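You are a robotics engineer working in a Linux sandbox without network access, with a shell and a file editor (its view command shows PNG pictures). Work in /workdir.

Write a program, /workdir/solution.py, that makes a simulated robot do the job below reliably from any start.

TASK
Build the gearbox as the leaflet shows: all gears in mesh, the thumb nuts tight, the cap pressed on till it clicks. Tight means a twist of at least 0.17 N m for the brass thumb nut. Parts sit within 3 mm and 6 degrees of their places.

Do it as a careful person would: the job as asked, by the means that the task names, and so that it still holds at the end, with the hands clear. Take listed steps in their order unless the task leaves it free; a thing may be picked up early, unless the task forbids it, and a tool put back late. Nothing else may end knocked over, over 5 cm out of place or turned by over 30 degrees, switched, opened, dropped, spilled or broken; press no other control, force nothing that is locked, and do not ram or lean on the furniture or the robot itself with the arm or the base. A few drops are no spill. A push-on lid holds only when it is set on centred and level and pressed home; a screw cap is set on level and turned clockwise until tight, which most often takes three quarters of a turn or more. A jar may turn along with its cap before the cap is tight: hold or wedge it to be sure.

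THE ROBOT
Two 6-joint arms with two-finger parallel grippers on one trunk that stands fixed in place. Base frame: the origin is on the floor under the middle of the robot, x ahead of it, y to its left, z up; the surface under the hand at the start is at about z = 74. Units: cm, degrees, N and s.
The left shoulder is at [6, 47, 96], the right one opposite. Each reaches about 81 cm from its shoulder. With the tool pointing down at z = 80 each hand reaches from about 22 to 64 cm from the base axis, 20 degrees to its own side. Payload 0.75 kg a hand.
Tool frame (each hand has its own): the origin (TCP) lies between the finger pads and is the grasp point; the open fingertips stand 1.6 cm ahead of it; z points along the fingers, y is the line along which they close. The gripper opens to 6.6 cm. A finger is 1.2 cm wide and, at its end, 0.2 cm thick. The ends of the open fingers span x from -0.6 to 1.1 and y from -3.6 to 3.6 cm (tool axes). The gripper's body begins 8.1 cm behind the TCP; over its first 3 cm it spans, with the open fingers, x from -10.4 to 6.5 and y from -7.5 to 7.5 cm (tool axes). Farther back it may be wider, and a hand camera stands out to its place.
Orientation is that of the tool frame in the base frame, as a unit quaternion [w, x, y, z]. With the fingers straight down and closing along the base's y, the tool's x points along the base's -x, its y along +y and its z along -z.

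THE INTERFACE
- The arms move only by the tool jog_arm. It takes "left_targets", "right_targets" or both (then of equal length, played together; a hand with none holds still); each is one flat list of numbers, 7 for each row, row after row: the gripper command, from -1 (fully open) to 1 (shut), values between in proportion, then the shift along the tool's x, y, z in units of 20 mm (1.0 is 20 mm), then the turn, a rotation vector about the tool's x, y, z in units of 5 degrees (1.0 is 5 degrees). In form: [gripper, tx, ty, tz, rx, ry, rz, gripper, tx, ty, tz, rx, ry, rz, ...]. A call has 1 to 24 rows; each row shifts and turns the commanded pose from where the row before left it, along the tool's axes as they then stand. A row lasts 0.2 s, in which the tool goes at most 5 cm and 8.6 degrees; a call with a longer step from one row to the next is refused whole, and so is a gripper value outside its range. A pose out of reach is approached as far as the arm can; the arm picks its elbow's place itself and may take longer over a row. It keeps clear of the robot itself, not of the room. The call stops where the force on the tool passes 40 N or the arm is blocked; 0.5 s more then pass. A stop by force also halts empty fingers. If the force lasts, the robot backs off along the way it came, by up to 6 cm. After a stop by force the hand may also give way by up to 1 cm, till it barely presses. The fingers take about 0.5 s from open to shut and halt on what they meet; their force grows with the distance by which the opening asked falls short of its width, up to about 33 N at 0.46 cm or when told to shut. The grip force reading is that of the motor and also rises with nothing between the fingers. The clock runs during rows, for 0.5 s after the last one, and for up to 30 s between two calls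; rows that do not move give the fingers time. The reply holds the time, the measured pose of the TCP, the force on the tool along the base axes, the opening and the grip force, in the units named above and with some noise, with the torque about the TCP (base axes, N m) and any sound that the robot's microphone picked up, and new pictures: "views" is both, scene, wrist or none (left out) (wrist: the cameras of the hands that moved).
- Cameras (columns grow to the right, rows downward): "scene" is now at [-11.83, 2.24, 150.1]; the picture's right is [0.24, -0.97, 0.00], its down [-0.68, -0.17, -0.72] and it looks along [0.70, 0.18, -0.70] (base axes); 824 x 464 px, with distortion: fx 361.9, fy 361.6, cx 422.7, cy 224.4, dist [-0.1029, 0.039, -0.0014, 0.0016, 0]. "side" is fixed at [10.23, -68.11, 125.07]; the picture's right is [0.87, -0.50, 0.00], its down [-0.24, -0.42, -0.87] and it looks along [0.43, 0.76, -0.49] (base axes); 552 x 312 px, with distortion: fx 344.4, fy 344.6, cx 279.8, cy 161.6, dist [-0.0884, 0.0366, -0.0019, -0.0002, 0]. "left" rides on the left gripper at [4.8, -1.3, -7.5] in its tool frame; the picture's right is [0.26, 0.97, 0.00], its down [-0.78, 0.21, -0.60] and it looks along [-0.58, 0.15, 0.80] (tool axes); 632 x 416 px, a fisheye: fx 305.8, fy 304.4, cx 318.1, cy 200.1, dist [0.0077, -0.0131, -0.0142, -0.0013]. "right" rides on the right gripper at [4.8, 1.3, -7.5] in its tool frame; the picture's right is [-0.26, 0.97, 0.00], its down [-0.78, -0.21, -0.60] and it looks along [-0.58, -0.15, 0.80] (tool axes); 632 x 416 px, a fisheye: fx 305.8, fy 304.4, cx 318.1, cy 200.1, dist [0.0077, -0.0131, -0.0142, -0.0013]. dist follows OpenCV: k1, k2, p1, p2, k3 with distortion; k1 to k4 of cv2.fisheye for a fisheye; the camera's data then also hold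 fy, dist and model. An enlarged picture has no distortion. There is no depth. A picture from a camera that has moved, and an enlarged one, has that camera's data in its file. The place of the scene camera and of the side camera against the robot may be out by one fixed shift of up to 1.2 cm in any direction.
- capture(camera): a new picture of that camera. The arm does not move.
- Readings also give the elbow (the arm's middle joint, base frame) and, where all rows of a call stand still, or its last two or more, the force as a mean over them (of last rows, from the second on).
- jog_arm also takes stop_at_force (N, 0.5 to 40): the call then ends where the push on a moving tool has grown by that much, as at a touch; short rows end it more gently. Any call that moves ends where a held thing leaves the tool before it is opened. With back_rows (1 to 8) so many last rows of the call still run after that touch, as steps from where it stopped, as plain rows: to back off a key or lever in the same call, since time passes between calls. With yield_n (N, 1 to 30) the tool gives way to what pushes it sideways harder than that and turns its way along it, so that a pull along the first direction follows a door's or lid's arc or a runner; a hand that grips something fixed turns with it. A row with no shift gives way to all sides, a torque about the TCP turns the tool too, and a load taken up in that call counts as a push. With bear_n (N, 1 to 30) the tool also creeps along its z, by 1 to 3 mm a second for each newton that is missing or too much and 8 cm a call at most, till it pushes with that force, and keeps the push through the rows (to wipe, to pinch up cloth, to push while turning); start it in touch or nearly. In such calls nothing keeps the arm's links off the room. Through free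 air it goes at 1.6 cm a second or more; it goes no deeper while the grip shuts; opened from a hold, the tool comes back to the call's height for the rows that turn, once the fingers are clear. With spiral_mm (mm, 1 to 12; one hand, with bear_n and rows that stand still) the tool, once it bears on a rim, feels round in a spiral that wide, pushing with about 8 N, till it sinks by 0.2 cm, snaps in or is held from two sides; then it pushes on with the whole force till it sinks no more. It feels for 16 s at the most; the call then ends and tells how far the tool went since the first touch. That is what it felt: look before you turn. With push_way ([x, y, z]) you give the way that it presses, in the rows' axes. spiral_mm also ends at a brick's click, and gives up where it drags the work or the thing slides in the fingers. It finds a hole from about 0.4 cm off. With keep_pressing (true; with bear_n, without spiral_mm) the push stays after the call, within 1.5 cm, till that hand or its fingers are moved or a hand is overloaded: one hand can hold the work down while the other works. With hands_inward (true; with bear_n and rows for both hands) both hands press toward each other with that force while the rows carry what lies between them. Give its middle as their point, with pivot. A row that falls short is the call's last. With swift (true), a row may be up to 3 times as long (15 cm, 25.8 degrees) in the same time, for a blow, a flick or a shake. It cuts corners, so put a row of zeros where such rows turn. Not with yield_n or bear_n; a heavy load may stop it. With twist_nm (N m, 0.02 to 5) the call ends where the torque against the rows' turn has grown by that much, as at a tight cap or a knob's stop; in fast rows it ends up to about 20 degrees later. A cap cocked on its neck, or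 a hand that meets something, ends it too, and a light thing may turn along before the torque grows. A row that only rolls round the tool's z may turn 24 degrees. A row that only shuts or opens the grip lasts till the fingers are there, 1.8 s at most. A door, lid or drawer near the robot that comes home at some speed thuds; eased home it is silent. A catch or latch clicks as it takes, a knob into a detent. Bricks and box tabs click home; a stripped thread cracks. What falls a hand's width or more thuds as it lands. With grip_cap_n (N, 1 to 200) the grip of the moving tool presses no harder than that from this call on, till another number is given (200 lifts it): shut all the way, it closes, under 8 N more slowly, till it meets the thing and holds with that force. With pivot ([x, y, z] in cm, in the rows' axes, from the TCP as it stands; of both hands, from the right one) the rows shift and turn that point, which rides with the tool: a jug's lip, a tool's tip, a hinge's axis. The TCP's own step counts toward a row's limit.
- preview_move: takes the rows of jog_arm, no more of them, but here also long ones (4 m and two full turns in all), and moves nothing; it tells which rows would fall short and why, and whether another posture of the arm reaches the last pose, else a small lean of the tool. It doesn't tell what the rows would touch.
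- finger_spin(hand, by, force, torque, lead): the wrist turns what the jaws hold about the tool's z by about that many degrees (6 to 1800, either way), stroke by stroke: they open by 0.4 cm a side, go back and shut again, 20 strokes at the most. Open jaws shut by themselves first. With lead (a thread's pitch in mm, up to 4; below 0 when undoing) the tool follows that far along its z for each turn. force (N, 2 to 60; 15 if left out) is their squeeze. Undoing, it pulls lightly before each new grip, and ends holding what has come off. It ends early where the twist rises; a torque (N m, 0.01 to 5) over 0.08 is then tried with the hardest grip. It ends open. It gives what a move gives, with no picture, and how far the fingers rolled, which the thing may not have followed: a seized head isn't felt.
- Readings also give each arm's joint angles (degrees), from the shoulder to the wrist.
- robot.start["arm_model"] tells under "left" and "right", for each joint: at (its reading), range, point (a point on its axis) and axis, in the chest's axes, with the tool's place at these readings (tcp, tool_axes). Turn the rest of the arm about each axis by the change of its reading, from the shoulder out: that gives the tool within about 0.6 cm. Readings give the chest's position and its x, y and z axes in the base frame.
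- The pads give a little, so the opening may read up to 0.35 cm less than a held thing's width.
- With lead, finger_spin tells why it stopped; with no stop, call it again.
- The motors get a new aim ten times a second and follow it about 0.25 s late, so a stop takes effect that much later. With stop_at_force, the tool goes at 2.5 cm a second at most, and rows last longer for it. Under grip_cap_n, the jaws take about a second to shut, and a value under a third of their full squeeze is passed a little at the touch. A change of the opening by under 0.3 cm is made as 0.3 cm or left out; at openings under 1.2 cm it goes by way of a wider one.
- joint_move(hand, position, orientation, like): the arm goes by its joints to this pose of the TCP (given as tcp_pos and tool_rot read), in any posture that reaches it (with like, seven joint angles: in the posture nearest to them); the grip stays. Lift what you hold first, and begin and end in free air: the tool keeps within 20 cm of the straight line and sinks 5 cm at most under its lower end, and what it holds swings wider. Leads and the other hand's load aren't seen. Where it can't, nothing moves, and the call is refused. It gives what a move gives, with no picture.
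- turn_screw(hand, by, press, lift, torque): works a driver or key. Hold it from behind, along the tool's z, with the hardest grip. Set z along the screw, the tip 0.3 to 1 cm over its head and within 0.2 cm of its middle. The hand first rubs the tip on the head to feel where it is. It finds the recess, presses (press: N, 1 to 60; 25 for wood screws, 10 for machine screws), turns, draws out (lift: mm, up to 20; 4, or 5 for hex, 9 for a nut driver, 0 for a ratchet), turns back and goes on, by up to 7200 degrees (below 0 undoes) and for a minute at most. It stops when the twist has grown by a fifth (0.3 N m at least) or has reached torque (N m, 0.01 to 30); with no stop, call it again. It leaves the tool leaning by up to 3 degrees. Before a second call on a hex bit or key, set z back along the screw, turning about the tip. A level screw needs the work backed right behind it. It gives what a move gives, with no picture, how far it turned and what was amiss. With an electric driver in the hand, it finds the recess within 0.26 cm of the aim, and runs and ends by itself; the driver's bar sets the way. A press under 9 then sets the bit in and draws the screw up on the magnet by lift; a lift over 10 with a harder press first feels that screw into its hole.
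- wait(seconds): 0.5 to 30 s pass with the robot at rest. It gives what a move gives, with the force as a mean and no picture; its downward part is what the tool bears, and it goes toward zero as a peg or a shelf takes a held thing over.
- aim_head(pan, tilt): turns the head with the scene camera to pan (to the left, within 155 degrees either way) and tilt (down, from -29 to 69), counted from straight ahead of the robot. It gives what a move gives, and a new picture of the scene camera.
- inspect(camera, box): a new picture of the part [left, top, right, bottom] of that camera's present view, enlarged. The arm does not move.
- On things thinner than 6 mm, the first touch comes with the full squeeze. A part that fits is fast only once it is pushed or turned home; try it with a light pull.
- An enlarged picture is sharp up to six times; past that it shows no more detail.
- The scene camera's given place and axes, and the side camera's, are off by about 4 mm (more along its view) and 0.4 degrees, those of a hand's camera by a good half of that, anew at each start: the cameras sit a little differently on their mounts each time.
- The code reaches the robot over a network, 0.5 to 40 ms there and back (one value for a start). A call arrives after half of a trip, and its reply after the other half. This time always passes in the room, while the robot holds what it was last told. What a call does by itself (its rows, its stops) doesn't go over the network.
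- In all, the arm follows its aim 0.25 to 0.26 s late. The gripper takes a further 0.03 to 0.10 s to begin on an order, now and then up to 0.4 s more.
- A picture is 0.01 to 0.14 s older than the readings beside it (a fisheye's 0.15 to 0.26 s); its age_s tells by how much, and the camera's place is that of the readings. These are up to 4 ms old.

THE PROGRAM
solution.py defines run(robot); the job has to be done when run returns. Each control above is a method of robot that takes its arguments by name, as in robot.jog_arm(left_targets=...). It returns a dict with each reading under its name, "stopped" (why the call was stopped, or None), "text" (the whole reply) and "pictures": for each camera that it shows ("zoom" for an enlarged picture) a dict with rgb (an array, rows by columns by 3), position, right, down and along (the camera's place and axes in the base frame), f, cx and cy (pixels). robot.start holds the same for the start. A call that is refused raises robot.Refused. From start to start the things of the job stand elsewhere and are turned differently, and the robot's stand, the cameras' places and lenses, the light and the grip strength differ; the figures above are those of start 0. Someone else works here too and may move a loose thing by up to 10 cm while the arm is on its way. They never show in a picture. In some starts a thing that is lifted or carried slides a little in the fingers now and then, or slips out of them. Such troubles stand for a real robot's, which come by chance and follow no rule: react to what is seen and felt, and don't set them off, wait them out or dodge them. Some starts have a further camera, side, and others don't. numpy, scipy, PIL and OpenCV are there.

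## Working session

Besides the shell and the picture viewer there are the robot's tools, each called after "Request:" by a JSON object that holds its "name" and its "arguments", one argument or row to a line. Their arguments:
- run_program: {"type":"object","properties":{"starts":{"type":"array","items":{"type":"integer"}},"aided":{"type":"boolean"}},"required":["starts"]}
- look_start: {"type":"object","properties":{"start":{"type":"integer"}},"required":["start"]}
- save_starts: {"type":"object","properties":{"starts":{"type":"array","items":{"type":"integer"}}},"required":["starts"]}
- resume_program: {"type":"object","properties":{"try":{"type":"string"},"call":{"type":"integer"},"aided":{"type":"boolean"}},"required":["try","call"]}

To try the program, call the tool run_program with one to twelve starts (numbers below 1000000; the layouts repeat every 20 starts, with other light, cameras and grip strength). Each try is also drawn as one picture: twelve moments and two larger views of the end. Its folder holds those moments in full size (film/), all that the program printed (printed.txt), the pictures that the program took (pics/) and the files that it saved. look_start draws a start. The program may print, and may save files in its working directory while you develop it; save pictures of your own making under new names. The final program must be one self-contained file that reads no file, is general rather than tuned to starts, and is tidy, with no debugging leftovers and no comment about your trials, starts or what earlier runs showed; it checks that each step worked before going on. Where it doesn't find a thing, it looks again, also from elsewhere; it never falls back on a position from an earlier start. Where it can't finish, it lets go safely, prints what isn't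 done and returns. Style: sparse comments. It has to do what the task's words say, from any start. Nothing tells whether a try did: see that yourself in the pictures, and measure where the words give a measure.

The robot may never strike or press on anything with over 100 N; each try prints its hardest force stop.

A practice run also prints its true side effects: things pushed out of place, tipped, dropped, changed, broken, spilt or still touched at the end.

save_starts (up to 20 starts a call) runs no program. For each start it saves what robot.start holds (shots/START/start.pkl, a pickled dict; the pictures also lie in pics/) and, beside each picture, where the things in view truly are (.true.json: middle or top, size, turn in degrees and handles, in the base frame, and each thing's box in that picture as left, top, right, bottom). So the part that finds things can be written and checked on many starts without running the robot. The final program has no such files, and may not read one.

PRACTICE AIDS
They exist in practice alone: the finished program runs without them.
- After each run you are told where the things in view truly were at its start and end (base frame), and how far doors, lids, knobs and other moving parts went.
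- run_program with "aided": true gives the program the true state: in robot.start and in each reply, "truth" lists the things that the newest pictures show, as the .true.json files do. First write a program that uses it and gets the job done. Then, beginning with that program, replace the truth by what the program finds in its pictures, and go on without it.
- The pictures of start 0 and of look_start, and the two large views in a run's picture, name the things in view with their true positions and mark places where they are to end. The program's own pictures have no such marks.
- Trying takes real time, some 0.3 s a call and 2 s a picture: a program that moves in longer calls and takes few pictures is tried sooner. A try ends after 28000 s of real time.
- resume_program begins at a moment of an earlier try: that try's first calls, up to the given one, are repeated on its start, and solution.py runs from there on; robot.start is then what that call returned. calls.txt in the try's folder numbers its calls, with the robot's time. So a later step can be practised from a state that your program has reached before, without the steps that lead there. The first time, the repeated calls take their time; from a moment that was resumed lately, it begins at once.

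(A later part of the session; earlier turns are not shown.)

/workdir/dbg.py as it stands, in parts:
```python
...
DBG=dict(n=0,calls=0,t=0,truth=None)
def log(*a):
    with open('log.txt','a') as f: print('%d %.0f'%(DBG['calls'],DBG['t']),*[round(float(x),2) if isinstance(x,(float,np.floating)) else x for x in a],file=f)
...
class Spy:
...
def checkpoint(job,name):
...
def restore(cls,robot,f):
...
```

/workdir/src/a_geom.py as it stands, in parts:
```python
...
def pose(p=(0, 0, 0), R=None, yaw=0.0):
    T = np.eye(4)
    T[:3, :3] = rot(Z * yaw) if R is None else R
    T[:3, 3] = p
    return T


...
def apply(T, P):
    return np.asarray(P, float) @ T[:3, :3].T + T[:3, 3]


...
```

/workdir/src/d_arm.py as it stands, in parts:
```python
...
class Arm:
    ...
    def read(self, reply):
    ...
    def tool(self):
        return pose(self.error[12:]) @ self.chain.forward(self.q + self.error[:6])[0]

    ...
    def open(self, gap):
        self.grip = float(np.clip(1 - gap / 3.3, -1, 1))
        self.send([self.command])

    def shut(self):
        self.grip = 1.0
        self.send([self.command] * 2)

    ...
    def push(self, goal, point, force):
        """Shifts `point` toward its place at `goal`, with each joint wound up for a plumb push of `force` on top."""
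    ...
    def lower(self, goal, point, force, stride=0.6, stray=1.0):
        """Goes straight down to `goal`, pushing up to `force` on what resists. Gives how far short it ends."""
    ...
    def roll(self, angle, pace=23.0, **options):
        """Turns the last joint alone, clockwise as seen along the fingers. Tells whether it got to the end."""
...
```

```bash
cd /workdir && cat src/h_job.py dbg.py body.py mk0.sh dev.py t15.py
```

```text
# The seat's height on the base; over it, where a part meets its guide, counts as entered and is let go;
# the opening and the height on the part for pressing it home.
Fitting = namedtuple('Fitting', 'seat entry entered release press_gap press_height')
FITTINGS = dict(bearing=Fitting(1.33, 1.42, 1.1, 0.55, 1.25, 0.7), ring=Fitting(1.2, 2.5, 0.6, 0, 0.0, 1.19),
                planet=Fitting(1.3, 1.15, 0.8, 0, 1.2, 2.3), sun=Fitting(1.3, 1.2, 0.8, 0, 0.0, 7.2),
                cover=Fitting(2.5, 2.95, 1.6, 0, 3.0, 2.2), nut=Fitting(4.7, 1.15, 1.1, 0.8, 0, 0),
                crank=Fitting(6.7, 1.05, 0.6, 0, 1.8, 0.95), cap=Fitting(7.7, 0.8, 0.55, 0.3, 0.7, 1.3))
FOOTPRINT = [np.c_[box(*limits), np.zeros(4)] for limits in ((-7.1, 7.1, -7.1, 7.1), (-10.1, -7, -2, 2))]


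class Job(Bench):
    """The steps of the leaflet."""

    def swept(self, station):
        return [np.vstack([apply(self.rig.base, outline), apply(station, outline)]) for outline in FOOTPRINT]

    def in_the_way(self, station):
        areas = self.swept(station)
        return [part for part in self.loose if min(outside(area, part.points).min() for area in areas) < 1.2]

    def choose_station(self):
        """A place for the base where every stud can be reached from straight above."""
        base, fixed, options = self.rig.base, np.vstack([self.strip, self.clutter]), []
        front = self.chart.cells[self.top][:, 0].min()
        for place in [base[:3, 3]] + [(x, y, self.table) for x in range(32, 46) for y in range(-20, 21)]:
            station = pose(place, base[:3, :3])
            studs = apply(station, np.c_[STUDS, np.zeros(3)])
            cost = 0.5 * effort(np.min([arm.distance(studs) for arm in self.arms], 0) + 7).sum()
            if cost > 30:
                continue
            far = [arm.distance(station[:3, 3]) for arm in self.arms]
            for part in self.loose:
                direct = min(effort(max(d, arm.distance(part.place))) for d, arm in zip(far, self.arms))
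                cost += 0.4 * min(direct, 2.5 + effort(min(far))) * (part.kind != 'nut')
            cost += 10 * max(1.2 - min(outside(area, fixed).min() for area in self.swept(station)), 0)
            cost += sum(1.2 + 0.5 * part.shape.radius for part in self.in_the_way(station)) + 3 * max(front + 6 - place[0], 0)
            shift = norm(station[:3, 3] - base[:3, 3])
            options.append((cost + 0.08 * shift + 2.0 * (shift > 0), station))
        log('station', [(round(c, 1), T[:2, 3].round(1).tolist()) for c, T in sorted(options, key=lambda option: option[0])[:3]])  #dbg
        return min(options, key=lambda option: option[0])[1]

    def drag(self, station):
        """Tows the base by the post that leads the way, or part of the way by its tab."""
        base, near, others = self.rig.base, self.obstacles(), self.surroundings()
        way = station[:3, 3] - base[:3, 3]
        handles = [(pose(np.r_[p, 2.2], yaw=a), 1.29, 1.0) for p in STUDS for a in range(0, 360, 15)]
        handles += [(pose((-9.6, 0, 1.8), yaw=a), 0.85, min(1, 4 / norm(way))) for a in (90, -90)]
        options = []
        for grip, width, share in handles:
            lever = base[:3, :3] @ grip[:3, 3]
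            skew = abs(np.cross(lever, way)[2]) / norm(way) / 4 + (lever @ way < 0)
            for arm in self.arms:
                for lean in LEANS + (35, 40):
                    hand = hand_on(grip, lean)
                    cost = skew + 0.4 * (lean / 20) ** 2 + self.strain(arm, base @ hand, width + 1.3, near)
                    if cost < 30:
                        cost += self.strain(arm, pose(share * way) @ base @ hand, width + 1.0, others)
                        options.append((cost, arm, hand, width, share))
        cost, arm, hand, width, share = min(options, key=lambda option: option[0])
        log('DRAG', cost, arm.side, 'lean', tilt_of(-hand), 'width', width, way)  #dbg
        self.use(arm)
        arm.grip = 1 - (width + 1.3) / 3.3
        self.travel(arm, pose(5.5 * Z) @ base @ hand)
        self.see_base(arm)
        self.take(arm, self.rig.base @ hand, width)
        held, goal = inv(arm.tool) @ self.rig.base, pose(share * way) @ arm.tool
        self.rig.loosen(0.5, 5)
        arm.move(goal, pace=1.0)
        for _ in range(2):
            arm.shift((apply(goal, PINCH) - apply(arm.tool, PINCH)) * (1, 1, 0), 2)
        self.rig.state[30:32] = (arm.tool @ held)[:2, 3]
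        self.release(arm)
        self.see_base(arm)

    def place_base(self):
        for _ in range(12):
            station = self.choose_station()
            if norm(station[:3, 3] - self.rig.base[:3, 3]) < 0.1:
                return
            blockers = self.in_the_way(station)
            for part in sorted(blockers, key=lambda part: -part.shape.height):
                if not self.relay(part, station[:3, 3], self.swept(station)):
                    raise Setback(f'there is no place for the {part.kind}')
            if blockers:
                self.survey()
            else:
                self.drag(station)
        raise Setback('the base does not get within reach')

    def of_kind(self, kind):
        return [part for part in self.fitted if part.kind == kind]

    def seats(self, kind):
        """The poses on the base that the next part of this kind may take."""
        places, yaw, period = [(0, 0)], 0, PERIODS[kind]
        if kind == 'bearing':
            places = PINS
        elif kind == 'planet':
            places, yaw = PINS[1:], 15 - 3 * yaw_of(self.of_kind('ring')[0].T)
        elif kind == 'sun':
            phases = [15 - yaw_of(planet.T) for planet in self.of_kind('planet')]
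            yaw, period = phases[0] + np.mean([wrap(phase - phases[0], 30) for phase in phases]), 30
        elif kind == 'cover':
            yaw = 30
        elif kind == 'nut':
            places = STUDS
        elif kind in ('crank', 'cap'):
            sun = self.of_kind('sun')[0].T
            places, yaw, period = [apply(sun, 6.5 * Z)[:2]], yaw_of(sun), 60 if kind == 'crank' else 0
        vacant = [p for p in places if all(norm(part.place[:2] - p) > 1 for part in self.of_kind(kind))]
        return [T for p in vacant for T in turns(pose(np.r_[p, FITTINGS[kind].seat], yaw=yaw), period)]

    def fetch(self, kind):
        """Picks up the next part of a kind and holds it over its seat. Gives that seat."""
        targets = [self.rig.base @ seat for seat in self.seats(kind)]
        parts = [part for part in self.loose if part.kind == kind]
        if not parts:
            raise Setback(f'no {kind} is to be seen')
        part = min(parts, key=lambda part: norm(part.place - self.rig.base[:3, 3]))
        goal = min(targets, key=lambda T: norm(T[:3, 3] - part.place))[:3, 3]
        for bound in (3.5, 7, 12, np.inf):
            plan = self.plan(part, targets, (0,) if kind == 'nut' else LEANS)
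            log('plan', kind, plan.cost)  #dbg
            if plan.cost < bound + 2 * (kind in ('nut', 'ring')) or bound == np.inf or not self.relay(part, goal):
                break
        if plan.cost > 15:
            raise Setback(f'the {kind} is out of reach')
        seat = inv(self.rig.base) @ plan.target
        self.pick(part, plan)
        clear = max(FITTINGS[kind].entry + 2.4, self.height() - seat[2, 3] + 1.5 if kind in ('ring', 'cover', 'crank') else 0)
        self.travel(plan.arm, pose(clear * Z) @ plan.target @ inv(plan.arm.held))
        return seat

    def height(self):
        return max(T[2, 3] + shape.height for shape, T in self.assembly)

    def measure(self, view, part, extra=(), lifts=(0,)):
        """Fits a part that is on the base to the picture. Gives the share of its edges that were found."""
        base = self.rig.base
        others = [(shape, base @ T) for shape, T in self.assembly if T is not part.T] + list(extra)
        period = PERIODS[part.kind]
        guesses = [base @ pose(lift * Z) @ part.T @ pose(yaw=a) for lift in lifts
                   for a in (np.linspace(-1, 1, 5) * min(period / 3, 8) if period else [0])]
        sigma = [0.05, 0.05, 0.5 if len(lifts) > 1 else 0.03, 1.5, 1.5, 5 if period else 0.01]
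        fit = max((view.refine(alone(part.kind), T, sigma, others) for T in guesses), key=lambda fit: fit.support)
        log(' measure', part.kind, fit.support, offset(inv(base @ part.T) @ fit.T))  #dbg
        snap('m' + part.kind, view, alone(part.kind), fit.T, others)  #dbg
        if fit.support > 0.35:
            part.T = inv(base) @ fit.T
        return fit.support

    def aim(self, arm, seat):
        """Looks at the load and the base. Gives the load's seat and the tool's pose for it."""
        kind = self.load.kind
        self.in_hand(arm)
        load = [(self.load.shape, arm.tool @ arm.held)]
        view = self.see_base(arm, load)
        for mate in self.of_kind(dict(planet='ring', sun='planet', crank='sun', cap='sun').get(kind)):
            self.measure(view, mate, load)
        seat = min(self.seats(kind), key=lambda T: norm(difference(T, seat) * np.repeat([20, 1], 3)))
        return seat, self.rig.base @ seat @ inv(arm.held)

    def insert(self, arm, seat):
        """Lowers the load onto its seat, drawing back and aiming anew where it does not enter."""
        kind = self.load.kind
        fitting = FITTINGS[kind]
        for _ in range(5):
            above = arm.tool
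            seat, goal = self.aim(arm, seat)
            foot = arm.held[:3, 3]
            arm.line_up(pose(fitting.entry * Z) @ goal, foot, 0.05)
            arm.dip(pose(fitting.entry * Z) @ goal, foot, 0.08, 0.25)
            arm.lower(pose(fitting.release * Z) @ goal, foot, 9 if fitting.release else 6, 0.3 if fitting.release else 0.6)
            if arm.over(goal, foot) < fitting.entered:
                return seat
            log(' NOT IN')  #dbg
            arm.relax()
            arm.rise(above[2, 3] - arm.tool[2, 3])
        raise Setback(f'the {kind} does not go in')

    def press(self, arm, part, seat, beyond):
        """Presses a part home with the fingertips."""
        fitting, turned = FITTINGS[part.kind], pose(R=arm.tool[:3, :3])
        corner = np.array([0.3 + 0.5 * min(tilt_of(-turned) / 5, 1), 0, TIP])
        goal = pose(apply(self.rig.base @ seat, fitting.press_height * Z)) @ turned @ pose(-corner)
        lift = part.place[2] - seat[2, 3]
        arm.open(fitting.press_gap)
        self.travel(arm, pose(max(lift + 2.5, 4.5 * (part.kind == 'cover')) * Z) @ goal)
        arm.line_up(pose(lift * Z) @ goal, corner, 0.07)
        arm.dip(pose(lift * Z) @ goal, corner, 0.1, 0.05)
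        with suppress(Setback):
            if arm.lower(pose(-beyond * Z) @ goal, corner, 27, 0.15, 0.28) < 0.15:
                arm.push(goal, corner, 18)
        log(' pressed', (apply(arm.tool, corner) - apply(goal, corner)) * 10)  #dbg
        arm.relax()
        arm.rise(4.5)

    def check(self, arm, part, seat):
        """How far a part that has been let go stands above its seat."""
        self.fitted = [other for other in self.fitted if other is not part]
        view = self.see_base(arm, [(part.shape, self.rig.base @ part.T)])
        part.T = seat.copy()
        support = self.measure(view, part, lifts=np.arange(0, FITTINGS[part.kind].entry, 0.25))
        truth(part.kind)  #dbg
        if support < 0.35:
            raise Setback(f'the {part.kind} is not on its seat')
        self.fitted.append(part)
        return part.place[2] - seat[2, 3]

    def fit(self, kind):
        seat = self.fetch(kind)
        arm, part = self.busy, self.load
        seat = self.insert(arm, seat)
        part.T = inv(self.rig.base) @ arm.tool @ arm.held
        self.loose.remove(part)
        self.release(arm)
        for beyond in (-0.05, 0, 0.1, 0.2, 0.3):
            if self.check(arm, part, seat) < 0.17:
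                return
            self.press(arm, part, seat, beyond)
        if self.check(arm, part, seat) > 0.25:
            raise Setback(f'the {kind} does not go home')

import pickle, os, time
np.set_printoptions(suppress=True,linewidth=200,precision=2)
DBG=dict(n=0,calls=0,t=0,truth=None)
def log(*a):
    with open('log.txt','a') as f: print('%d %.0f'%(DBG['calls'],DBG['t']),*[round(float(x),2) if isinstance(x,(float,np.floating)) else x for x in a],file=f)
def snap(name,v,parts,T,others=()):
    DBG['n']+=1; im=v.rgb[:,:,::-1].copy()
    P,D=v.visible(parts,T,others)
    if len(P):
        uv,n=v.normals(P,D,T); m,st=v.nearest_edges(uv,n,2)
        for (u,w),a,b in zip(uv,m,st): cv2.circle(im,(int(u*16),int(w*16)),16,(0,255,0) if abs(a)<1 and b>.4 else (255,0,255),-1,cv2.LINE_AA,4)
    os.makedirs('s',exist_ok=True); f='s/%04d_%s'%(DBG['calls'],name); cv2.imwrite(f+'.jpg',im)
    pickle.dump((dict(rgb=cv2.imencode('.png',v.rgb)[1],f=v.f,centre=v.centre,T=v.T,masked=np.packbits(v.masked>0)),T),open(f+'.pk','wb'))
class Spy:
    def __init__(s,r): s.r=r; s.start=r.start; s.Refused=r.Refused
    def __getattr__(s,k):
        if k.startswith('__') or k=='r': raise AttributeError(k)
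        def call(**kw):
            out=getattr(s.r,k)(**kw); DBG['calls']+=1; DBG['t']=out.get('t',DBG['t'])
            if out.get('truth'): DBG['truth']=out['truth']
            if out.get('stopped'): log('  STOPPED',k,out['stopped'])
            if 'out of reach' in out.get('text',''): log('  SHORT',[l for l in out['text'].split('\n') if 'out of reach' in l])
            if k in('finger_spin',): log('  TEXT',[l for l in out['text'].split('\n') if not l.startswith(('left_','right_','chest','head','t:','stops so'))])
            else:
                odd=[l for l in out.get('text','').split('\n') if not l.startswith(('left','right','chest','head','t:','stopped','stops so')) and l.strip()]
                if odd and k not in('inspect','aim_head','preview_move'): log('  TEXT',odd)
            return out
        return call
def truth(*names):
    for t in DBG['truth'] or []:
        if any(n in t['name'].split() for n in names) and (33<t['centre'][0]<48 and abs(t['centre'][1])<20 or 'base' in names): log('  TRUE',t['name'],t['centre'],t['yaw'],'tilt',t['tilt'],t['foot_top_z'])
def checkpoint(job,name):
    r=job.robot; job.robot=None; ch=job.__dict__.pop('chart',None)
    for a in job.arms: a.robot=None
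    def plain(o): return (type(o).__name__,o.__dict__)
    state=dict(job={k:v for k,v in job.__dict__.items() if k not in('arms','rig','busy','loose','fitted','load')},
        arms=[{k:v for k,v in a.__dict__.items() if k!='chain'} for a in job.arms],chains=[a.chain.__dict__ for a in job.arms],
        rig=(job.rig.state,job.rig.covariance),busy=job.busy and job.arms.index(job.busy),
        loose=[(p.kind,p.T) for p in job.loose],fitted=[(p.kind,p.T) for p in job.fitted],calls=DBG['calls'],
        chart=ch and (ch.view.rgb,ch.view.f,ch.view.centre,ch.view.T,ch.table))
    pickle.dump(state,open('cp_%04d_%s.pkl'%(DBG['calls'],name),'wb')); job.robot=r; job.chart=ch
    for a in job.arms: a.robot=r
def restore(cls,robot,f):
    st=pickle.load(open(f,'rb')); job=cls.__new__(cls); job.__dict__.update(st['job']); job.robot=robot; job.arms=[]; job.load=None
    for d,c in zip(st['arms'],st['chains']):
        a=Arm.__new__(Arm); a.__dict__.update(d); a.robot=robot; a.chain=Chain.__new__(Chain); a.chain.__dict__.update(c); job.arms.append(a)
    job.rig=Rig(job.arms,np.eye(4)); job.rig.state,job.rig.covariance=st['rig']; job.busy=None if st['busy'] is None else job.arms[st['busy']]
    job.loose=[Part(*p) for p in st['loose']]; job.fitted=[Part(*p) for p in st['fitted']]; DBG['calls']=st['calls']
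    if st['chart']: job.chart=Chart(View(*st['chart'][:4]),st['chart'][4])
    return job
def run(robot):
    robot=Spy(robot); job=restore(Job,robot,'/workdir/runs/028_start105/cp_0556_nut_on.pkl')
    for a in job.arms: a.chain.hand_of_roll=np.sign(a.chain.axes[5]@a.chain.tool[:3,2])
    arm=job.busy; seat,goal=job.extra; foot=np.array([0,0,arm.held[2,3]]); s=arm.chain.hand_of_roll
    log(arm.chain.range,s,arm.q)
    def show(n): log(n,(apply(arm.tool,foot)-goal[:3,3]-goal[:3,:3]@arm.held[:3,3])*10,arm.gap,'q6',arm.q[5],'lag',arm.command-arm.q,arm.reply[arm.side+'_wrist_torque'],arm.reply[arm.side+'_contact_force'])
    try:
        for k in range(9):
            done=arm.roll(150-s*arm.q[5],twist_nm=0.15); show('turned')
            robot.capture(camera=arm.side); truth('nut'); log([t for t in DBG['truth'] if 'base' in t['name']][0]['yaw'])
            if not done: break
            arm.open(2.95); arm.roll(-300); show('back'); arm.shut(); show('shut')
        for k in range(8):
            arm.roll(1.0); show('creep')
        robot.capture(camera=arm.side); truth('nut','base')
    except Setback as e: log('SETBACK',e)
cat src/*.py dbg.py body.py > solution.py
import pickle, json, glob, sys, os, time
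for f in [f[9:] for f in sorted(glob.glob('/workdir/src/*.py'))]: exec(open('/workdir/'+f).read())
np.set_printoptions(suppress=True,linewidth=200,precision=2)
def loadpic(f):
    if f.endswith('.pkl'): p=pickle.load(open(f,'rb'))[0]
    else:
        p=json.load(open(f[:-4]+'.json')); p['rgb']=cv2.imread(f)[:,:,::-1].copy()
    return View(p['rgb'],p['f'],(p['cx'],p['cy']),camera_pose(p))
def darkmask(v):
    m=np.uint8(cv2.GaussianBlur(v.rgb,(0,0),2).max(2)<48)
    m=cv2.morphologyEx(m,cv2.MORPH_OPEN,np.ones((9,9),np.uint8))
    n,l,st,_=cv2.connectedComponentsWithStats(m)
    for i in range(1,n):
        if st[i,4]>8000: v.masked|=np.uint8(l==i)
    v.masked=cv2.dilate(v.masked,np.ones((15,15),np.uint8))
def draw(v,parts,T,others=(),im=None,s=1,col=None):
    if im is None: im=cv2.resize(v.rgb[:,:,::-1],None,fx=s,fy=s,interpolation=cv2.INTER_CUBIC).copy()
    P,D=v.visible(parts,T,others)
    if len(P)==0: return im
    uv,n=v.normals(P,D,T); m,st=v.nearest_edges(uv,n,2)
    for (u,w),a,b in zip(uv,m,st):
        cv2.circle(im,(int(((u+.5)*s-.5)*16),int(((w+.5)*s-.5)*16)),16,col or ((0,255,0) if abs(a)<1 and b>.4 else (255,0,255)),-1,cv2.LINE_AA,4)
    return im
def tile(ims,cols,out,maxw=1900):
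    h=max(i.shape[0] for i in ims); w=max(i.shape[1] for i in ims); rows=(len(ims)+cols-1)//cols
    M=np.zeros((rows*h,cols*w,3),np.uint8)
    for k,i in enumerate(ims):
        r,c=divmod(k,cols); M[r*h:r*h+i.shape[0],c*w:c*w+i.shape[1]]=i
    if M.shape[1]>maxw: M=cv2.resize(M,None,fx=maxw/M.shape[1],fy=maxw/M.shape[1],interpolation=cv2.INTER_AREA)
    cv2.imwrite(out,M)
KIND={'gearbox base':'base','skate bearing':'bearing','ring gear':'ring','planet gear':'planet','sun gear':'sun','three-armed cover':'cover','hand crank':'crank','brass thumb nut':'nut','shaft cap':'cap'}
def true_pose(t):
    k=KIND[t['name']]; p=np.r_[t['centre'][:2],t['foot_top_z'][0]]
    if k=='base': p=p+1.4*heading(t['yaw'])
    if k=='crank': p=p-2.25*heading(t['yaw'])
    if k=='cover': return k,pose(p-1.3*heading(t['yaw']-90),yaw=t['yaw']-90)
    return k,pose(p,yaw=t['yaw'])
I4=np.eye(4)
exec(open('dev.py').read())
exec(open('dbg.py').read())
def log(*a): print(*a)
class FR:
    def __init__(s,st): s.start=st
for s in [int(a) for a in sys.argv[1:]] or range(100,120):
    v=loadpic(f'data/{s}/scene.pkl'); e=pickle.load(open(f'data/{s}/scene.pkl','rb'))[1]
    job=Job(FR(e['start'])); base=Chart(v,74).find('base',1)[0]; job.rig=Rig(job.arms,base); job.head=v.T
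    _l=log; log=lambda *a:None; job.survey(v); t=time.time(); S=job.choose_station(); log=_l
    bl=job.in_the_way(S)
    studs=apply(S,np.c_[STUDS,np.zeros(3)])
    print(s,base[:2,3].round(0),round(yaw_of(base)),'->',S[:2,3],'studs',np.min([a.distance(studs) for a in job.arms],0).round(1),'room %.1f'%min(outside(a,np.vstack([job.strip,job.clutter])).min() for a in job.swept(S)),[(p.kind,[(q[:2].tolist(),round(c,1)) for q,c in job.free_spots(p,S[:3,3],job.swept(S))[:1]]) for p in bl],'%.1fs'%(time.time()-t))
```

```bash
cd /workdir && cat runs/029_start105/log.txt | cut -c1-220; ls runs/029_start105; cat runs/029_start105/printed.txt | head -30; cat > t17.py <<'E'
import json,glob
for s in range(20):
    t=json.load(open(glob.glob(f'shots/{s}/pics/*scene.true.json')[0]))
    t=t if isinstance(t,list) else t.get('things',t)
    print(s,[(x['centre'],x['yaw']) for x in t if 'base' in x['name']])
E
python3 t17.py
```

```text
556 0 [[-175.  175.]
 [-104.   70.]
 [   2.  178.]
 [-175.  175.]
 [-105.  126.]
 [-175.  175.]] -1.0 [ 52.41  53.55  51.88  -3.61  75.78 -28.66]
557 572 turned [2.37 1.14 5.7 ] 2.27 q6 -149.14 lag [ 0.01 -1.43 -0.17  0.38  0.06 -0.93] [0.36, 0.1, 0.06] [6.1, -7.2, 1.6]
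558 572   TEXT ['taken']
558 572   TRUE brass thumb nut [41.7, 3.9, 80.1] 87.0 tilt 0 [79.3, 80.9]
558 572 -81.0
560 577 back [1.21 0.77 5.58] 2.94 q6 149.57 lag [ 0.01 -1.44 -0.18  0.06 -0.03  0.36] [-0.18, -0.11, -0.01] [-5.8, 6.3, -0.7]
561 578 shut [1.28 0.82 5.6 ] 2.24 q6 149.91 lag [ 0.06 -1.44 -0.18 -0.06 -0.03  0.02] [0.25, 0.13, -0.01] [7.7, -8.1, 2.0]
562 582 turned [1.15 1.18 5.4 ] 2.24 q6 -149.17 lag [ 0.01 -1.46 -0.19  0.13 -0.1  -0.81] [0.24, 0.19, 0.06] [3.1, -3.8, 0.0]
563 582   TEXT ['taken']
563 582   TRUE brass thumb nut [41.5, 4.0, 80.0] 146.0 tilt 0 [79.2, 80.8]
563 582 -80.0
565 587 back [0.83 1.05 4.97] 2.94 q6 149.58 lag [-0.   -1.41 -0.37  0.05  0.08  0.44] [0.13, 0.12, 0.05] [-0.5, 1.4, -0.5]
566 588 shut [0.96 1.02 5.07] 2.24 q6 150.01 lag [ 0.01 -1.43 -0.31  0.04  0.05  0.02] [0.0, -0.05, -0.1] [-1.1, 2.7, 0.5]
567 591 turned [1.18 1.16 4.64] 2.24 q6 -148.76 lag [-0.03 -1.43 -0.4   0.24  0.17 -1.22] [0.18, 0.15, 0.07] [2.5, -2.0, -0.1]
568 591   TEXT ['taken']
568 591   TRUE brass thumb nut [41.5, 4.0, 79.9] -154.0 tilt 0 [79.1, 80.7]
568 591 -80.0
570 595 back [0.04 1.43 2.5 ] 2.94 q6 149.82 lag [-0.04 -1.44 -0.8   0.05  0.49  0.2 ] [0.16, 0.13, 0.04] [7.4, -8.8, -0.9]
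571 597 shut [0.04 1.69 2.64] 2.24 q6 150.1 lag [-0.03 -1.4  -0.85  0.06  0.47 -0.08] [-0.16, -0.37, 0.03] [-7.6, 9.3, -0.4]
572 600 turned [1.24 1.37 4.37] 2.24 q6 -149.0 lag [ 0.02 -1.45 -0.4   0.15  0.16 -1.08] [-0.06, -0.07, 0.01] [-3.0, 3.7, -0.6]
573 600   TEXT ['taken']
573 600   TRUE brass thumb nut [41.5, 4.0, 80.0] -94.0 tilt 1 [79.2, 80.8]
573 600 -80.0
575 604 back [0.77 1.16 4.11] 2.94 q6 149.49 lag [-0.   -1.45 -0.46  0.07  0.21  0.43] [-0.27, -0.12, -0.01] [-3.8, 5.2, -1.7]
576 605 shut [1.02 1.41 4.1 ] 2.24 q6 150.01 lag [ 0.02 -1.45 -0.47  0.1   0.2  -0.09] [-0.04, -0.16, -0.08] [-1.7, 2.2, 0.3]
577 609 turned [1.76 1.57 4.46] 2.24 q6 -149.21 lag [ 0.04 -1.45 -0.39  0.25  0.19 -0.88] [0.0, 0.06, 0.08] [3.6, -2.3, 0.3]
578 609   TEXT ['taken']
578 609   TRUE brass thumb nut [41.5, 4.1, 79.8] -34.0 tilt 0 [79.0, 80.6]
578 609 -80.0
580 613 back [0.34 1.83 3.28] 2.94 q6 149.58 lag [ 0.01 -1.43 -0.67  0.04  0.27  0.33] [0.13, 0.15, 0.03] [0.2, -0.4, -0.4]
581 614 shut [0.33 1.87 3.51] 2.24 q6 149.87 lag [ 0.04 -1.45 -0.59 -0.02  0.16  0.04] [-0.17, -0.3, -0.11] [-7.7, 9.7, 0.7]
582 618 turned [0.84 2.05 3.99] 2.24 q6 -149.29 lag [ 0.04 -1.46 -0.48  0.12  0.06 -0.67] [-0.09, -0.2, 0.02] [-8.6, 10.9, -0.1]
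583 618   TEXT ['taken']
583 618   TRUE brass thumb nut [41.5, 4.1, 79.7] 26.0 tilt 0 [78.9, 80.5]
583 618 -80.0
585 622 back [1.62 0.87 4.96] 2.94 q6 149.58 lag [ 0.02 -1.47 -0.25  0.13  0.13  0.46] [-0.16, -0.24, -0.05] [-3.7, 4.5, -0.5]
586 623 shut [1.45 0.68 4.99] 2.24 q6 150.0 lag [ 0.04 -1.46 -0.26  0.02  0.15  0.04] [0.27, 0.24, -0.05] [7.3, -8.8, 2.4]
587 626 turned [2.3  1.85 4.41] 2.24 q6 -148.92 lag [ 0.1  -1.4  -0.5   0.24  0.33 -1.05] [-0.29, -0.09, 0.03] [-6.1, 8.9, 0.5]
588 626   TEXT ['taken']
588 626   TRUE brass thumb nut [41.4, 4.1, 79.6] 86.0 tilt 0 [78.8, 80.4]
588 626 -80.0
590 631 back [ 1.76 -0.03  6.26] 2.94 q6 149.7 lag [ 0.04 -1.42 -0.08 -0.04  0.07  0.33] [0.19, 0.05, 0.0] [6.4, -9.1, 0.8]
591 632 shut [ 1.49 -0.13  6.17] 2.27 q6 150.03 lag [ 0.02 -1.43 -0.09 -0.05  0.06  0.01] [-0.27, -0.12, 0.03] [-6.1, 8.7, -0.3]
592 635 turned [1.27 0.87 5.95] 2.16 q6 -148.5 lag [-0.01 -1.34 -0.31  0.16  0.06 -1.48] [-0.14, -0.15, 0.16] [-7.6, 9.2, 0.0]
593 635   TEXT ['taken']
593 635   TRUE brass thumb nut [41.0, 4.1, 79.5] 170.0 tilt 0 [78.7, 80.3]
593 635 -119.0
595 640 back [-5.2  -3.71  6.02] 2.91 q6 149.52 lag [-0.66 -1.33 -0.31 -0.29 -0.06  0.5 ] [-0.15, -0.14, -0.08] [-8.5, 8.1, 0.7]
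596 641 shut [-0.43 -0.46  6.12] 0.0 q6 150.36 lag [-0.25 -1.32 -0.31  0.18  0.04 -0.35] [0.19, 0.21, 0.0] [6.7, -8.8, 1.0]
597 644 turned [ 0.87 -0.02  5.82] 0.0 q6 -149.29 lag [-0.09 -1.31 -0.39  0.13  0.25 -1.06] [-0.18, -0.17, 0.0] [0.8, -1.9, -1.0]
598 644   TEXT ['taken']
598 644   TRUE brass thumb nut [44.1, 2.5, 79.5] 166.0 tilt 0 [78.7, 80.3]
598 644 -124.0
600 648 back [-3.71 -3.37  6.08] 2.94 q6 149.21 lag [-0.46 -1.28 -0.4  -0.43  0.19  0.44] [0.16, 0.07, -0.02] [4.7, -11.7, 0.9]
601 650 shut [-0.3  -0.61  6.1 ] 0.0 q6 149.99 lag [-0.19 -1.27 -0.41  0.02  0.18 -0.34] [0.11, 0.18, 0.0] [3.4, -6.0, 0.2]
602 650 creep [0.22 0.04 6.38] 0.0 q6 149.1 lag [-0.12 -1.26 -0.38  0.07  0.09 -0.45] [0.27, 0.14, 0.01] [4.7, -6.7, 0.2]
603 651 creep [0.45 0.48 6.27] 0.0 q6 148.19 lag [-0.09 -1.26 -0.4   0.11  0.06 -0.54] [-0.3, -0.11, 0.0] [-5.3, 5.7, -0.7]
604 652 creep [0.67 0.13 6.27] 0.0 q6 147.29 lag [-0.08 -1.26 -0.4   0.07  0.17 -0.64] [0.28, 0.11, 0.01] [4.6, -6.6, 0.1]
605 652 creep [0.64 0.4  6.28] 0.0 q6 146.4 lag [-0.08 -1.27 -0.38  0.12  0.09 -0.75] [-0.27, -0.12, 0.04] [-2.5, 3.6, -1.2]
606 653 creep [0.61 0.62 6.71] 0.0 q6 145.12 lag [-0.07 -1.28 -0.27  0.11 -0.1  -0.47] [0.01, 0.04, 0.03] [-2.9, 3.5, 1.4]
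607 654 creep [1.01 0.07 6.59] 0.0 q6 144.31 lag [-0.1  -1.28 -0.29  0.17  0.11 -0.66] [-0.01, 0.09, 0.09] [4.1, -4.9, 0.7]
608 655 creep [1.25 0.06 6.46] 0.0 q6 143.6 lag [-0.1  -1.29 -0.31  0.24  0.18 -0.95] [-0.3, -0.12, 0.02] [-4.8, 5.3, -0.1]
609 656 creep [1.39 0.38 6.36] 0.0 q6 142.3 lag [-0.07 -1.28 -0.34  0.25  0.17 -0.65] [-0.14, -0.05, 0.05] [-1.8, 2.8, -1.1]
610 656   TEXT ['taken']
610 656   TRUE gearbox base [41.2, 1.7, 76.9] -123.0 tilt 0 [74.0, 79.8]
610 656   TRUE brass thumb nut [52.5, 18.7, 74.8] -65.0 tilt 0 [74.0, 75.6]
610 656   TRUE brass thumb nut [28.8, 9.0, 74.8] 90.0 tilt 0 [74.0, 75.6]
610 656   TRUE brass thumb nut [44.2, 2.4, 79.5] 166.0 tilt 0 [78.7, 80.3]
calls.txt
film
film.png
log.txt
pics
printed.txt
solution.py
0 [([52.5, 2.8, 76.9], -104.0)]
1 [([52.4, -5.0, 76.9], -83.0)]
2 [([50.5, 3.9, 76.9], -90.0)]
3 [([51.7, 2.3, 76.9], -88.0)]
4 [([55.5, -1.4, 76.9], -91.0)]
5 [([46.5, 4.8, 76.9], -79.0)]
6 [([51.8, -8.2, 76.9], -94.0)]
7 [([51.4, -8.8, 76.9], -94.0)]
8 [([57.5, 2.4, 76.9], -82.0)]
9 [([47.4, 7.0, 76.9], -78.0)]
10 [([53.5, 5.3, 76.9], -92.0)]
11 [([56.5, 0.7, 76.9], -94.0)]
12 [([52.6, -5.2, 76.9], -88.0)]
13 [([53.1, 8.0, 76.9], -81.0)]
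14 [([50.5, 2.4, 76.9], -90.0)]
15 [([53.2, -7.3, 76.9], -82.0)]
16 [([53.6, 2.2, 76.9], -92.0)]
17 [([50.5, -7.6, 76.9], -90.0)]
18 [([52.2, 1.0, 76.9], -2.0)]
19 [([55.5, -2.6, 76.9], -90.0)]
```

```bash
cd /workdir && cat > body.py <<'E'
def run(robot):
    robot=Spy(robot); job=restore(Job,robot,'/workdir/runs/028_start105/cp_0556_nut_on.pkl')
    for a in job.arms: a.chain.hand_of_roll=np.sign(a.chain.axes[5]@a.chain.tool[:3,2])
    arm=job.busy; seat,goal=job.extra; foot=np.array([0,0,arm.held[2,3]]); s=arm.chain.hand_of_roll
    def show(n): log(n,(apply(arm.tool,foot)-goal[:3,3]-goal[:3,:3]@arm.held[:3,3])*10,arm.gap,'q6',arm.q[5],'lag',arm.command-arm.q,arm.reply[arm.side+'_wrist_torque'],arm.reply[arm.side+'_contact_force'])
    def tr():
        robot.capture(camera=arm.side); log([(t['name'][:5],t['yaw'],t['foot_top_z'][0]) for t in DBG['truth'] if 'base' in t['name'] or 'nut' in t['name'] and t['centre'][2]>78])
    try:
        for k in range(7):
            done=arm.roll(150-s*arm.q[5],twist_nm=0.15); show('turned')
            arm.open(2.95); arm.roll(-300)
            if k==6: arm.lower(pose(.15*Z)@goal,foot,3); checkpoint(job,'near')
            arm.shut(); show('shut')
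        tr()
        arm.push(arm.tool,foot,10); show('pushed')
        arm.roll(200); show('fast'); tr()
        for k in range(30):
            arm.roll(3.0); show('creep'); arm.read(robot.wait(seconds=1)); show('   wait')
            if k%5==4: tr()
            if arm.command[5]-arm.q[5]<-9: break
        log(arm.reply['text'])
        tr()
    except Setback as e: log('SETBACK',e)
E
sh mk0.sh
```

```text
(no output)
```

Request:
{"name": "resume_program", "arguments": {
  "try": "028_start105",
  "call": 556,
  "aided": true
}}

```text
start 105: the program ran to its end; ended at 705 s after 100 calls; force stops 0; side effects: gb spider is still touched; gb nut2 is still touched; picture: runs/030_start105/film.png
truly, at the start (base frame, cm): gearbox base middle [46.5, 4.8, 76.9], turned -79.0 degrees; skate bearing middle [28.3, 2.7, 75.5], turned -100.0 degrees; skate bearing middle [27.3, -2.6, 75.5], turned -100.0 degrees; skate bearing middle [26.4, -7.9, 75.5], turned -100.0 degrees; skate bearing middle [25.4, -13.2, 75.5], turned -100.0 degrees; ring gear middle [49.1, 29.8, 74.6], turned 5.0 degrees; planet gear middle [27.0, 32.9, 75.1], turned -46.0 degrees; planet gear middle [26.5, 25.7, 75.1], turned -102.0 degrees; planet gear middle [26.7, 18.5, 75.1], turned -90.0 degrees; sun gear middle [35.4, 31.1, 77.6], turned 40.0 degrees; three-armed cover middle [43.0, -15.1, 75.1], turned 26.0 degrees; hand crank middle [34.3, 17.7, 75.7], turned -92.0 degrees; brass thumb nut middle [52.5, 18.7, 74.8], turned -65.0 degrees; brass thumb nut middle [28.8, 9.0, 74.8], turned 90.0 degrees; brass thumb nut middle [34.0, 10.5, 74.8], turned -117.0 degrees; shaft cap middle [54.3, -9.7, 74.7], turned 152.0 degrees
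truly, at the end (base frame, cm): gearbox base middle [38.7, 4.0, 76.9], turned -127.0 degrees; ring gear middle [37.9, 2.8, 75.8], turned -126.0 degrees; planet gear middle [34.6, 1.4, 76.5], turned -50.0 degrees; planet gear middle [40.8, 0.7, 76.5], turned -110.0 degrees; planet gear middle [38.3, 6.4, 76.5], turned 160.0 degrees; sun gear middle [37.9, 2.8, 78.9], turned -38.0 degrees; three-armed cover middle [37.7, 1.6, 77.6], turned -8.0 degrees; hand crank middle [30.2, 24.3, 75.7], turned -106.0 degrees; brass thumb nut middle [52.5, 18.7, 74.8], turned -65.0 degrees; brass thumb nut middle [28.8, 9.0, 74.8], turned 90.0 degrees; brass thumb nut middle [41.8, 4.5, 79.5], turned -172.0 degrees; shaft cap middle [54.3, -9.7, 74.7], turned 152.0 degrees; bearing stand middle [25.8, -5.0, 74.8], turned -96.0 degrees; gearbox leaflet middle [69.7, -1.4, 87.3], turned -89.0 degrees; burnt nozzle middle [30.0, 40.5, 76.4], turned -90.0 degrees; nozzle stand middle [30.0, 40.5, 75.2], turned -90.0 degrees
```

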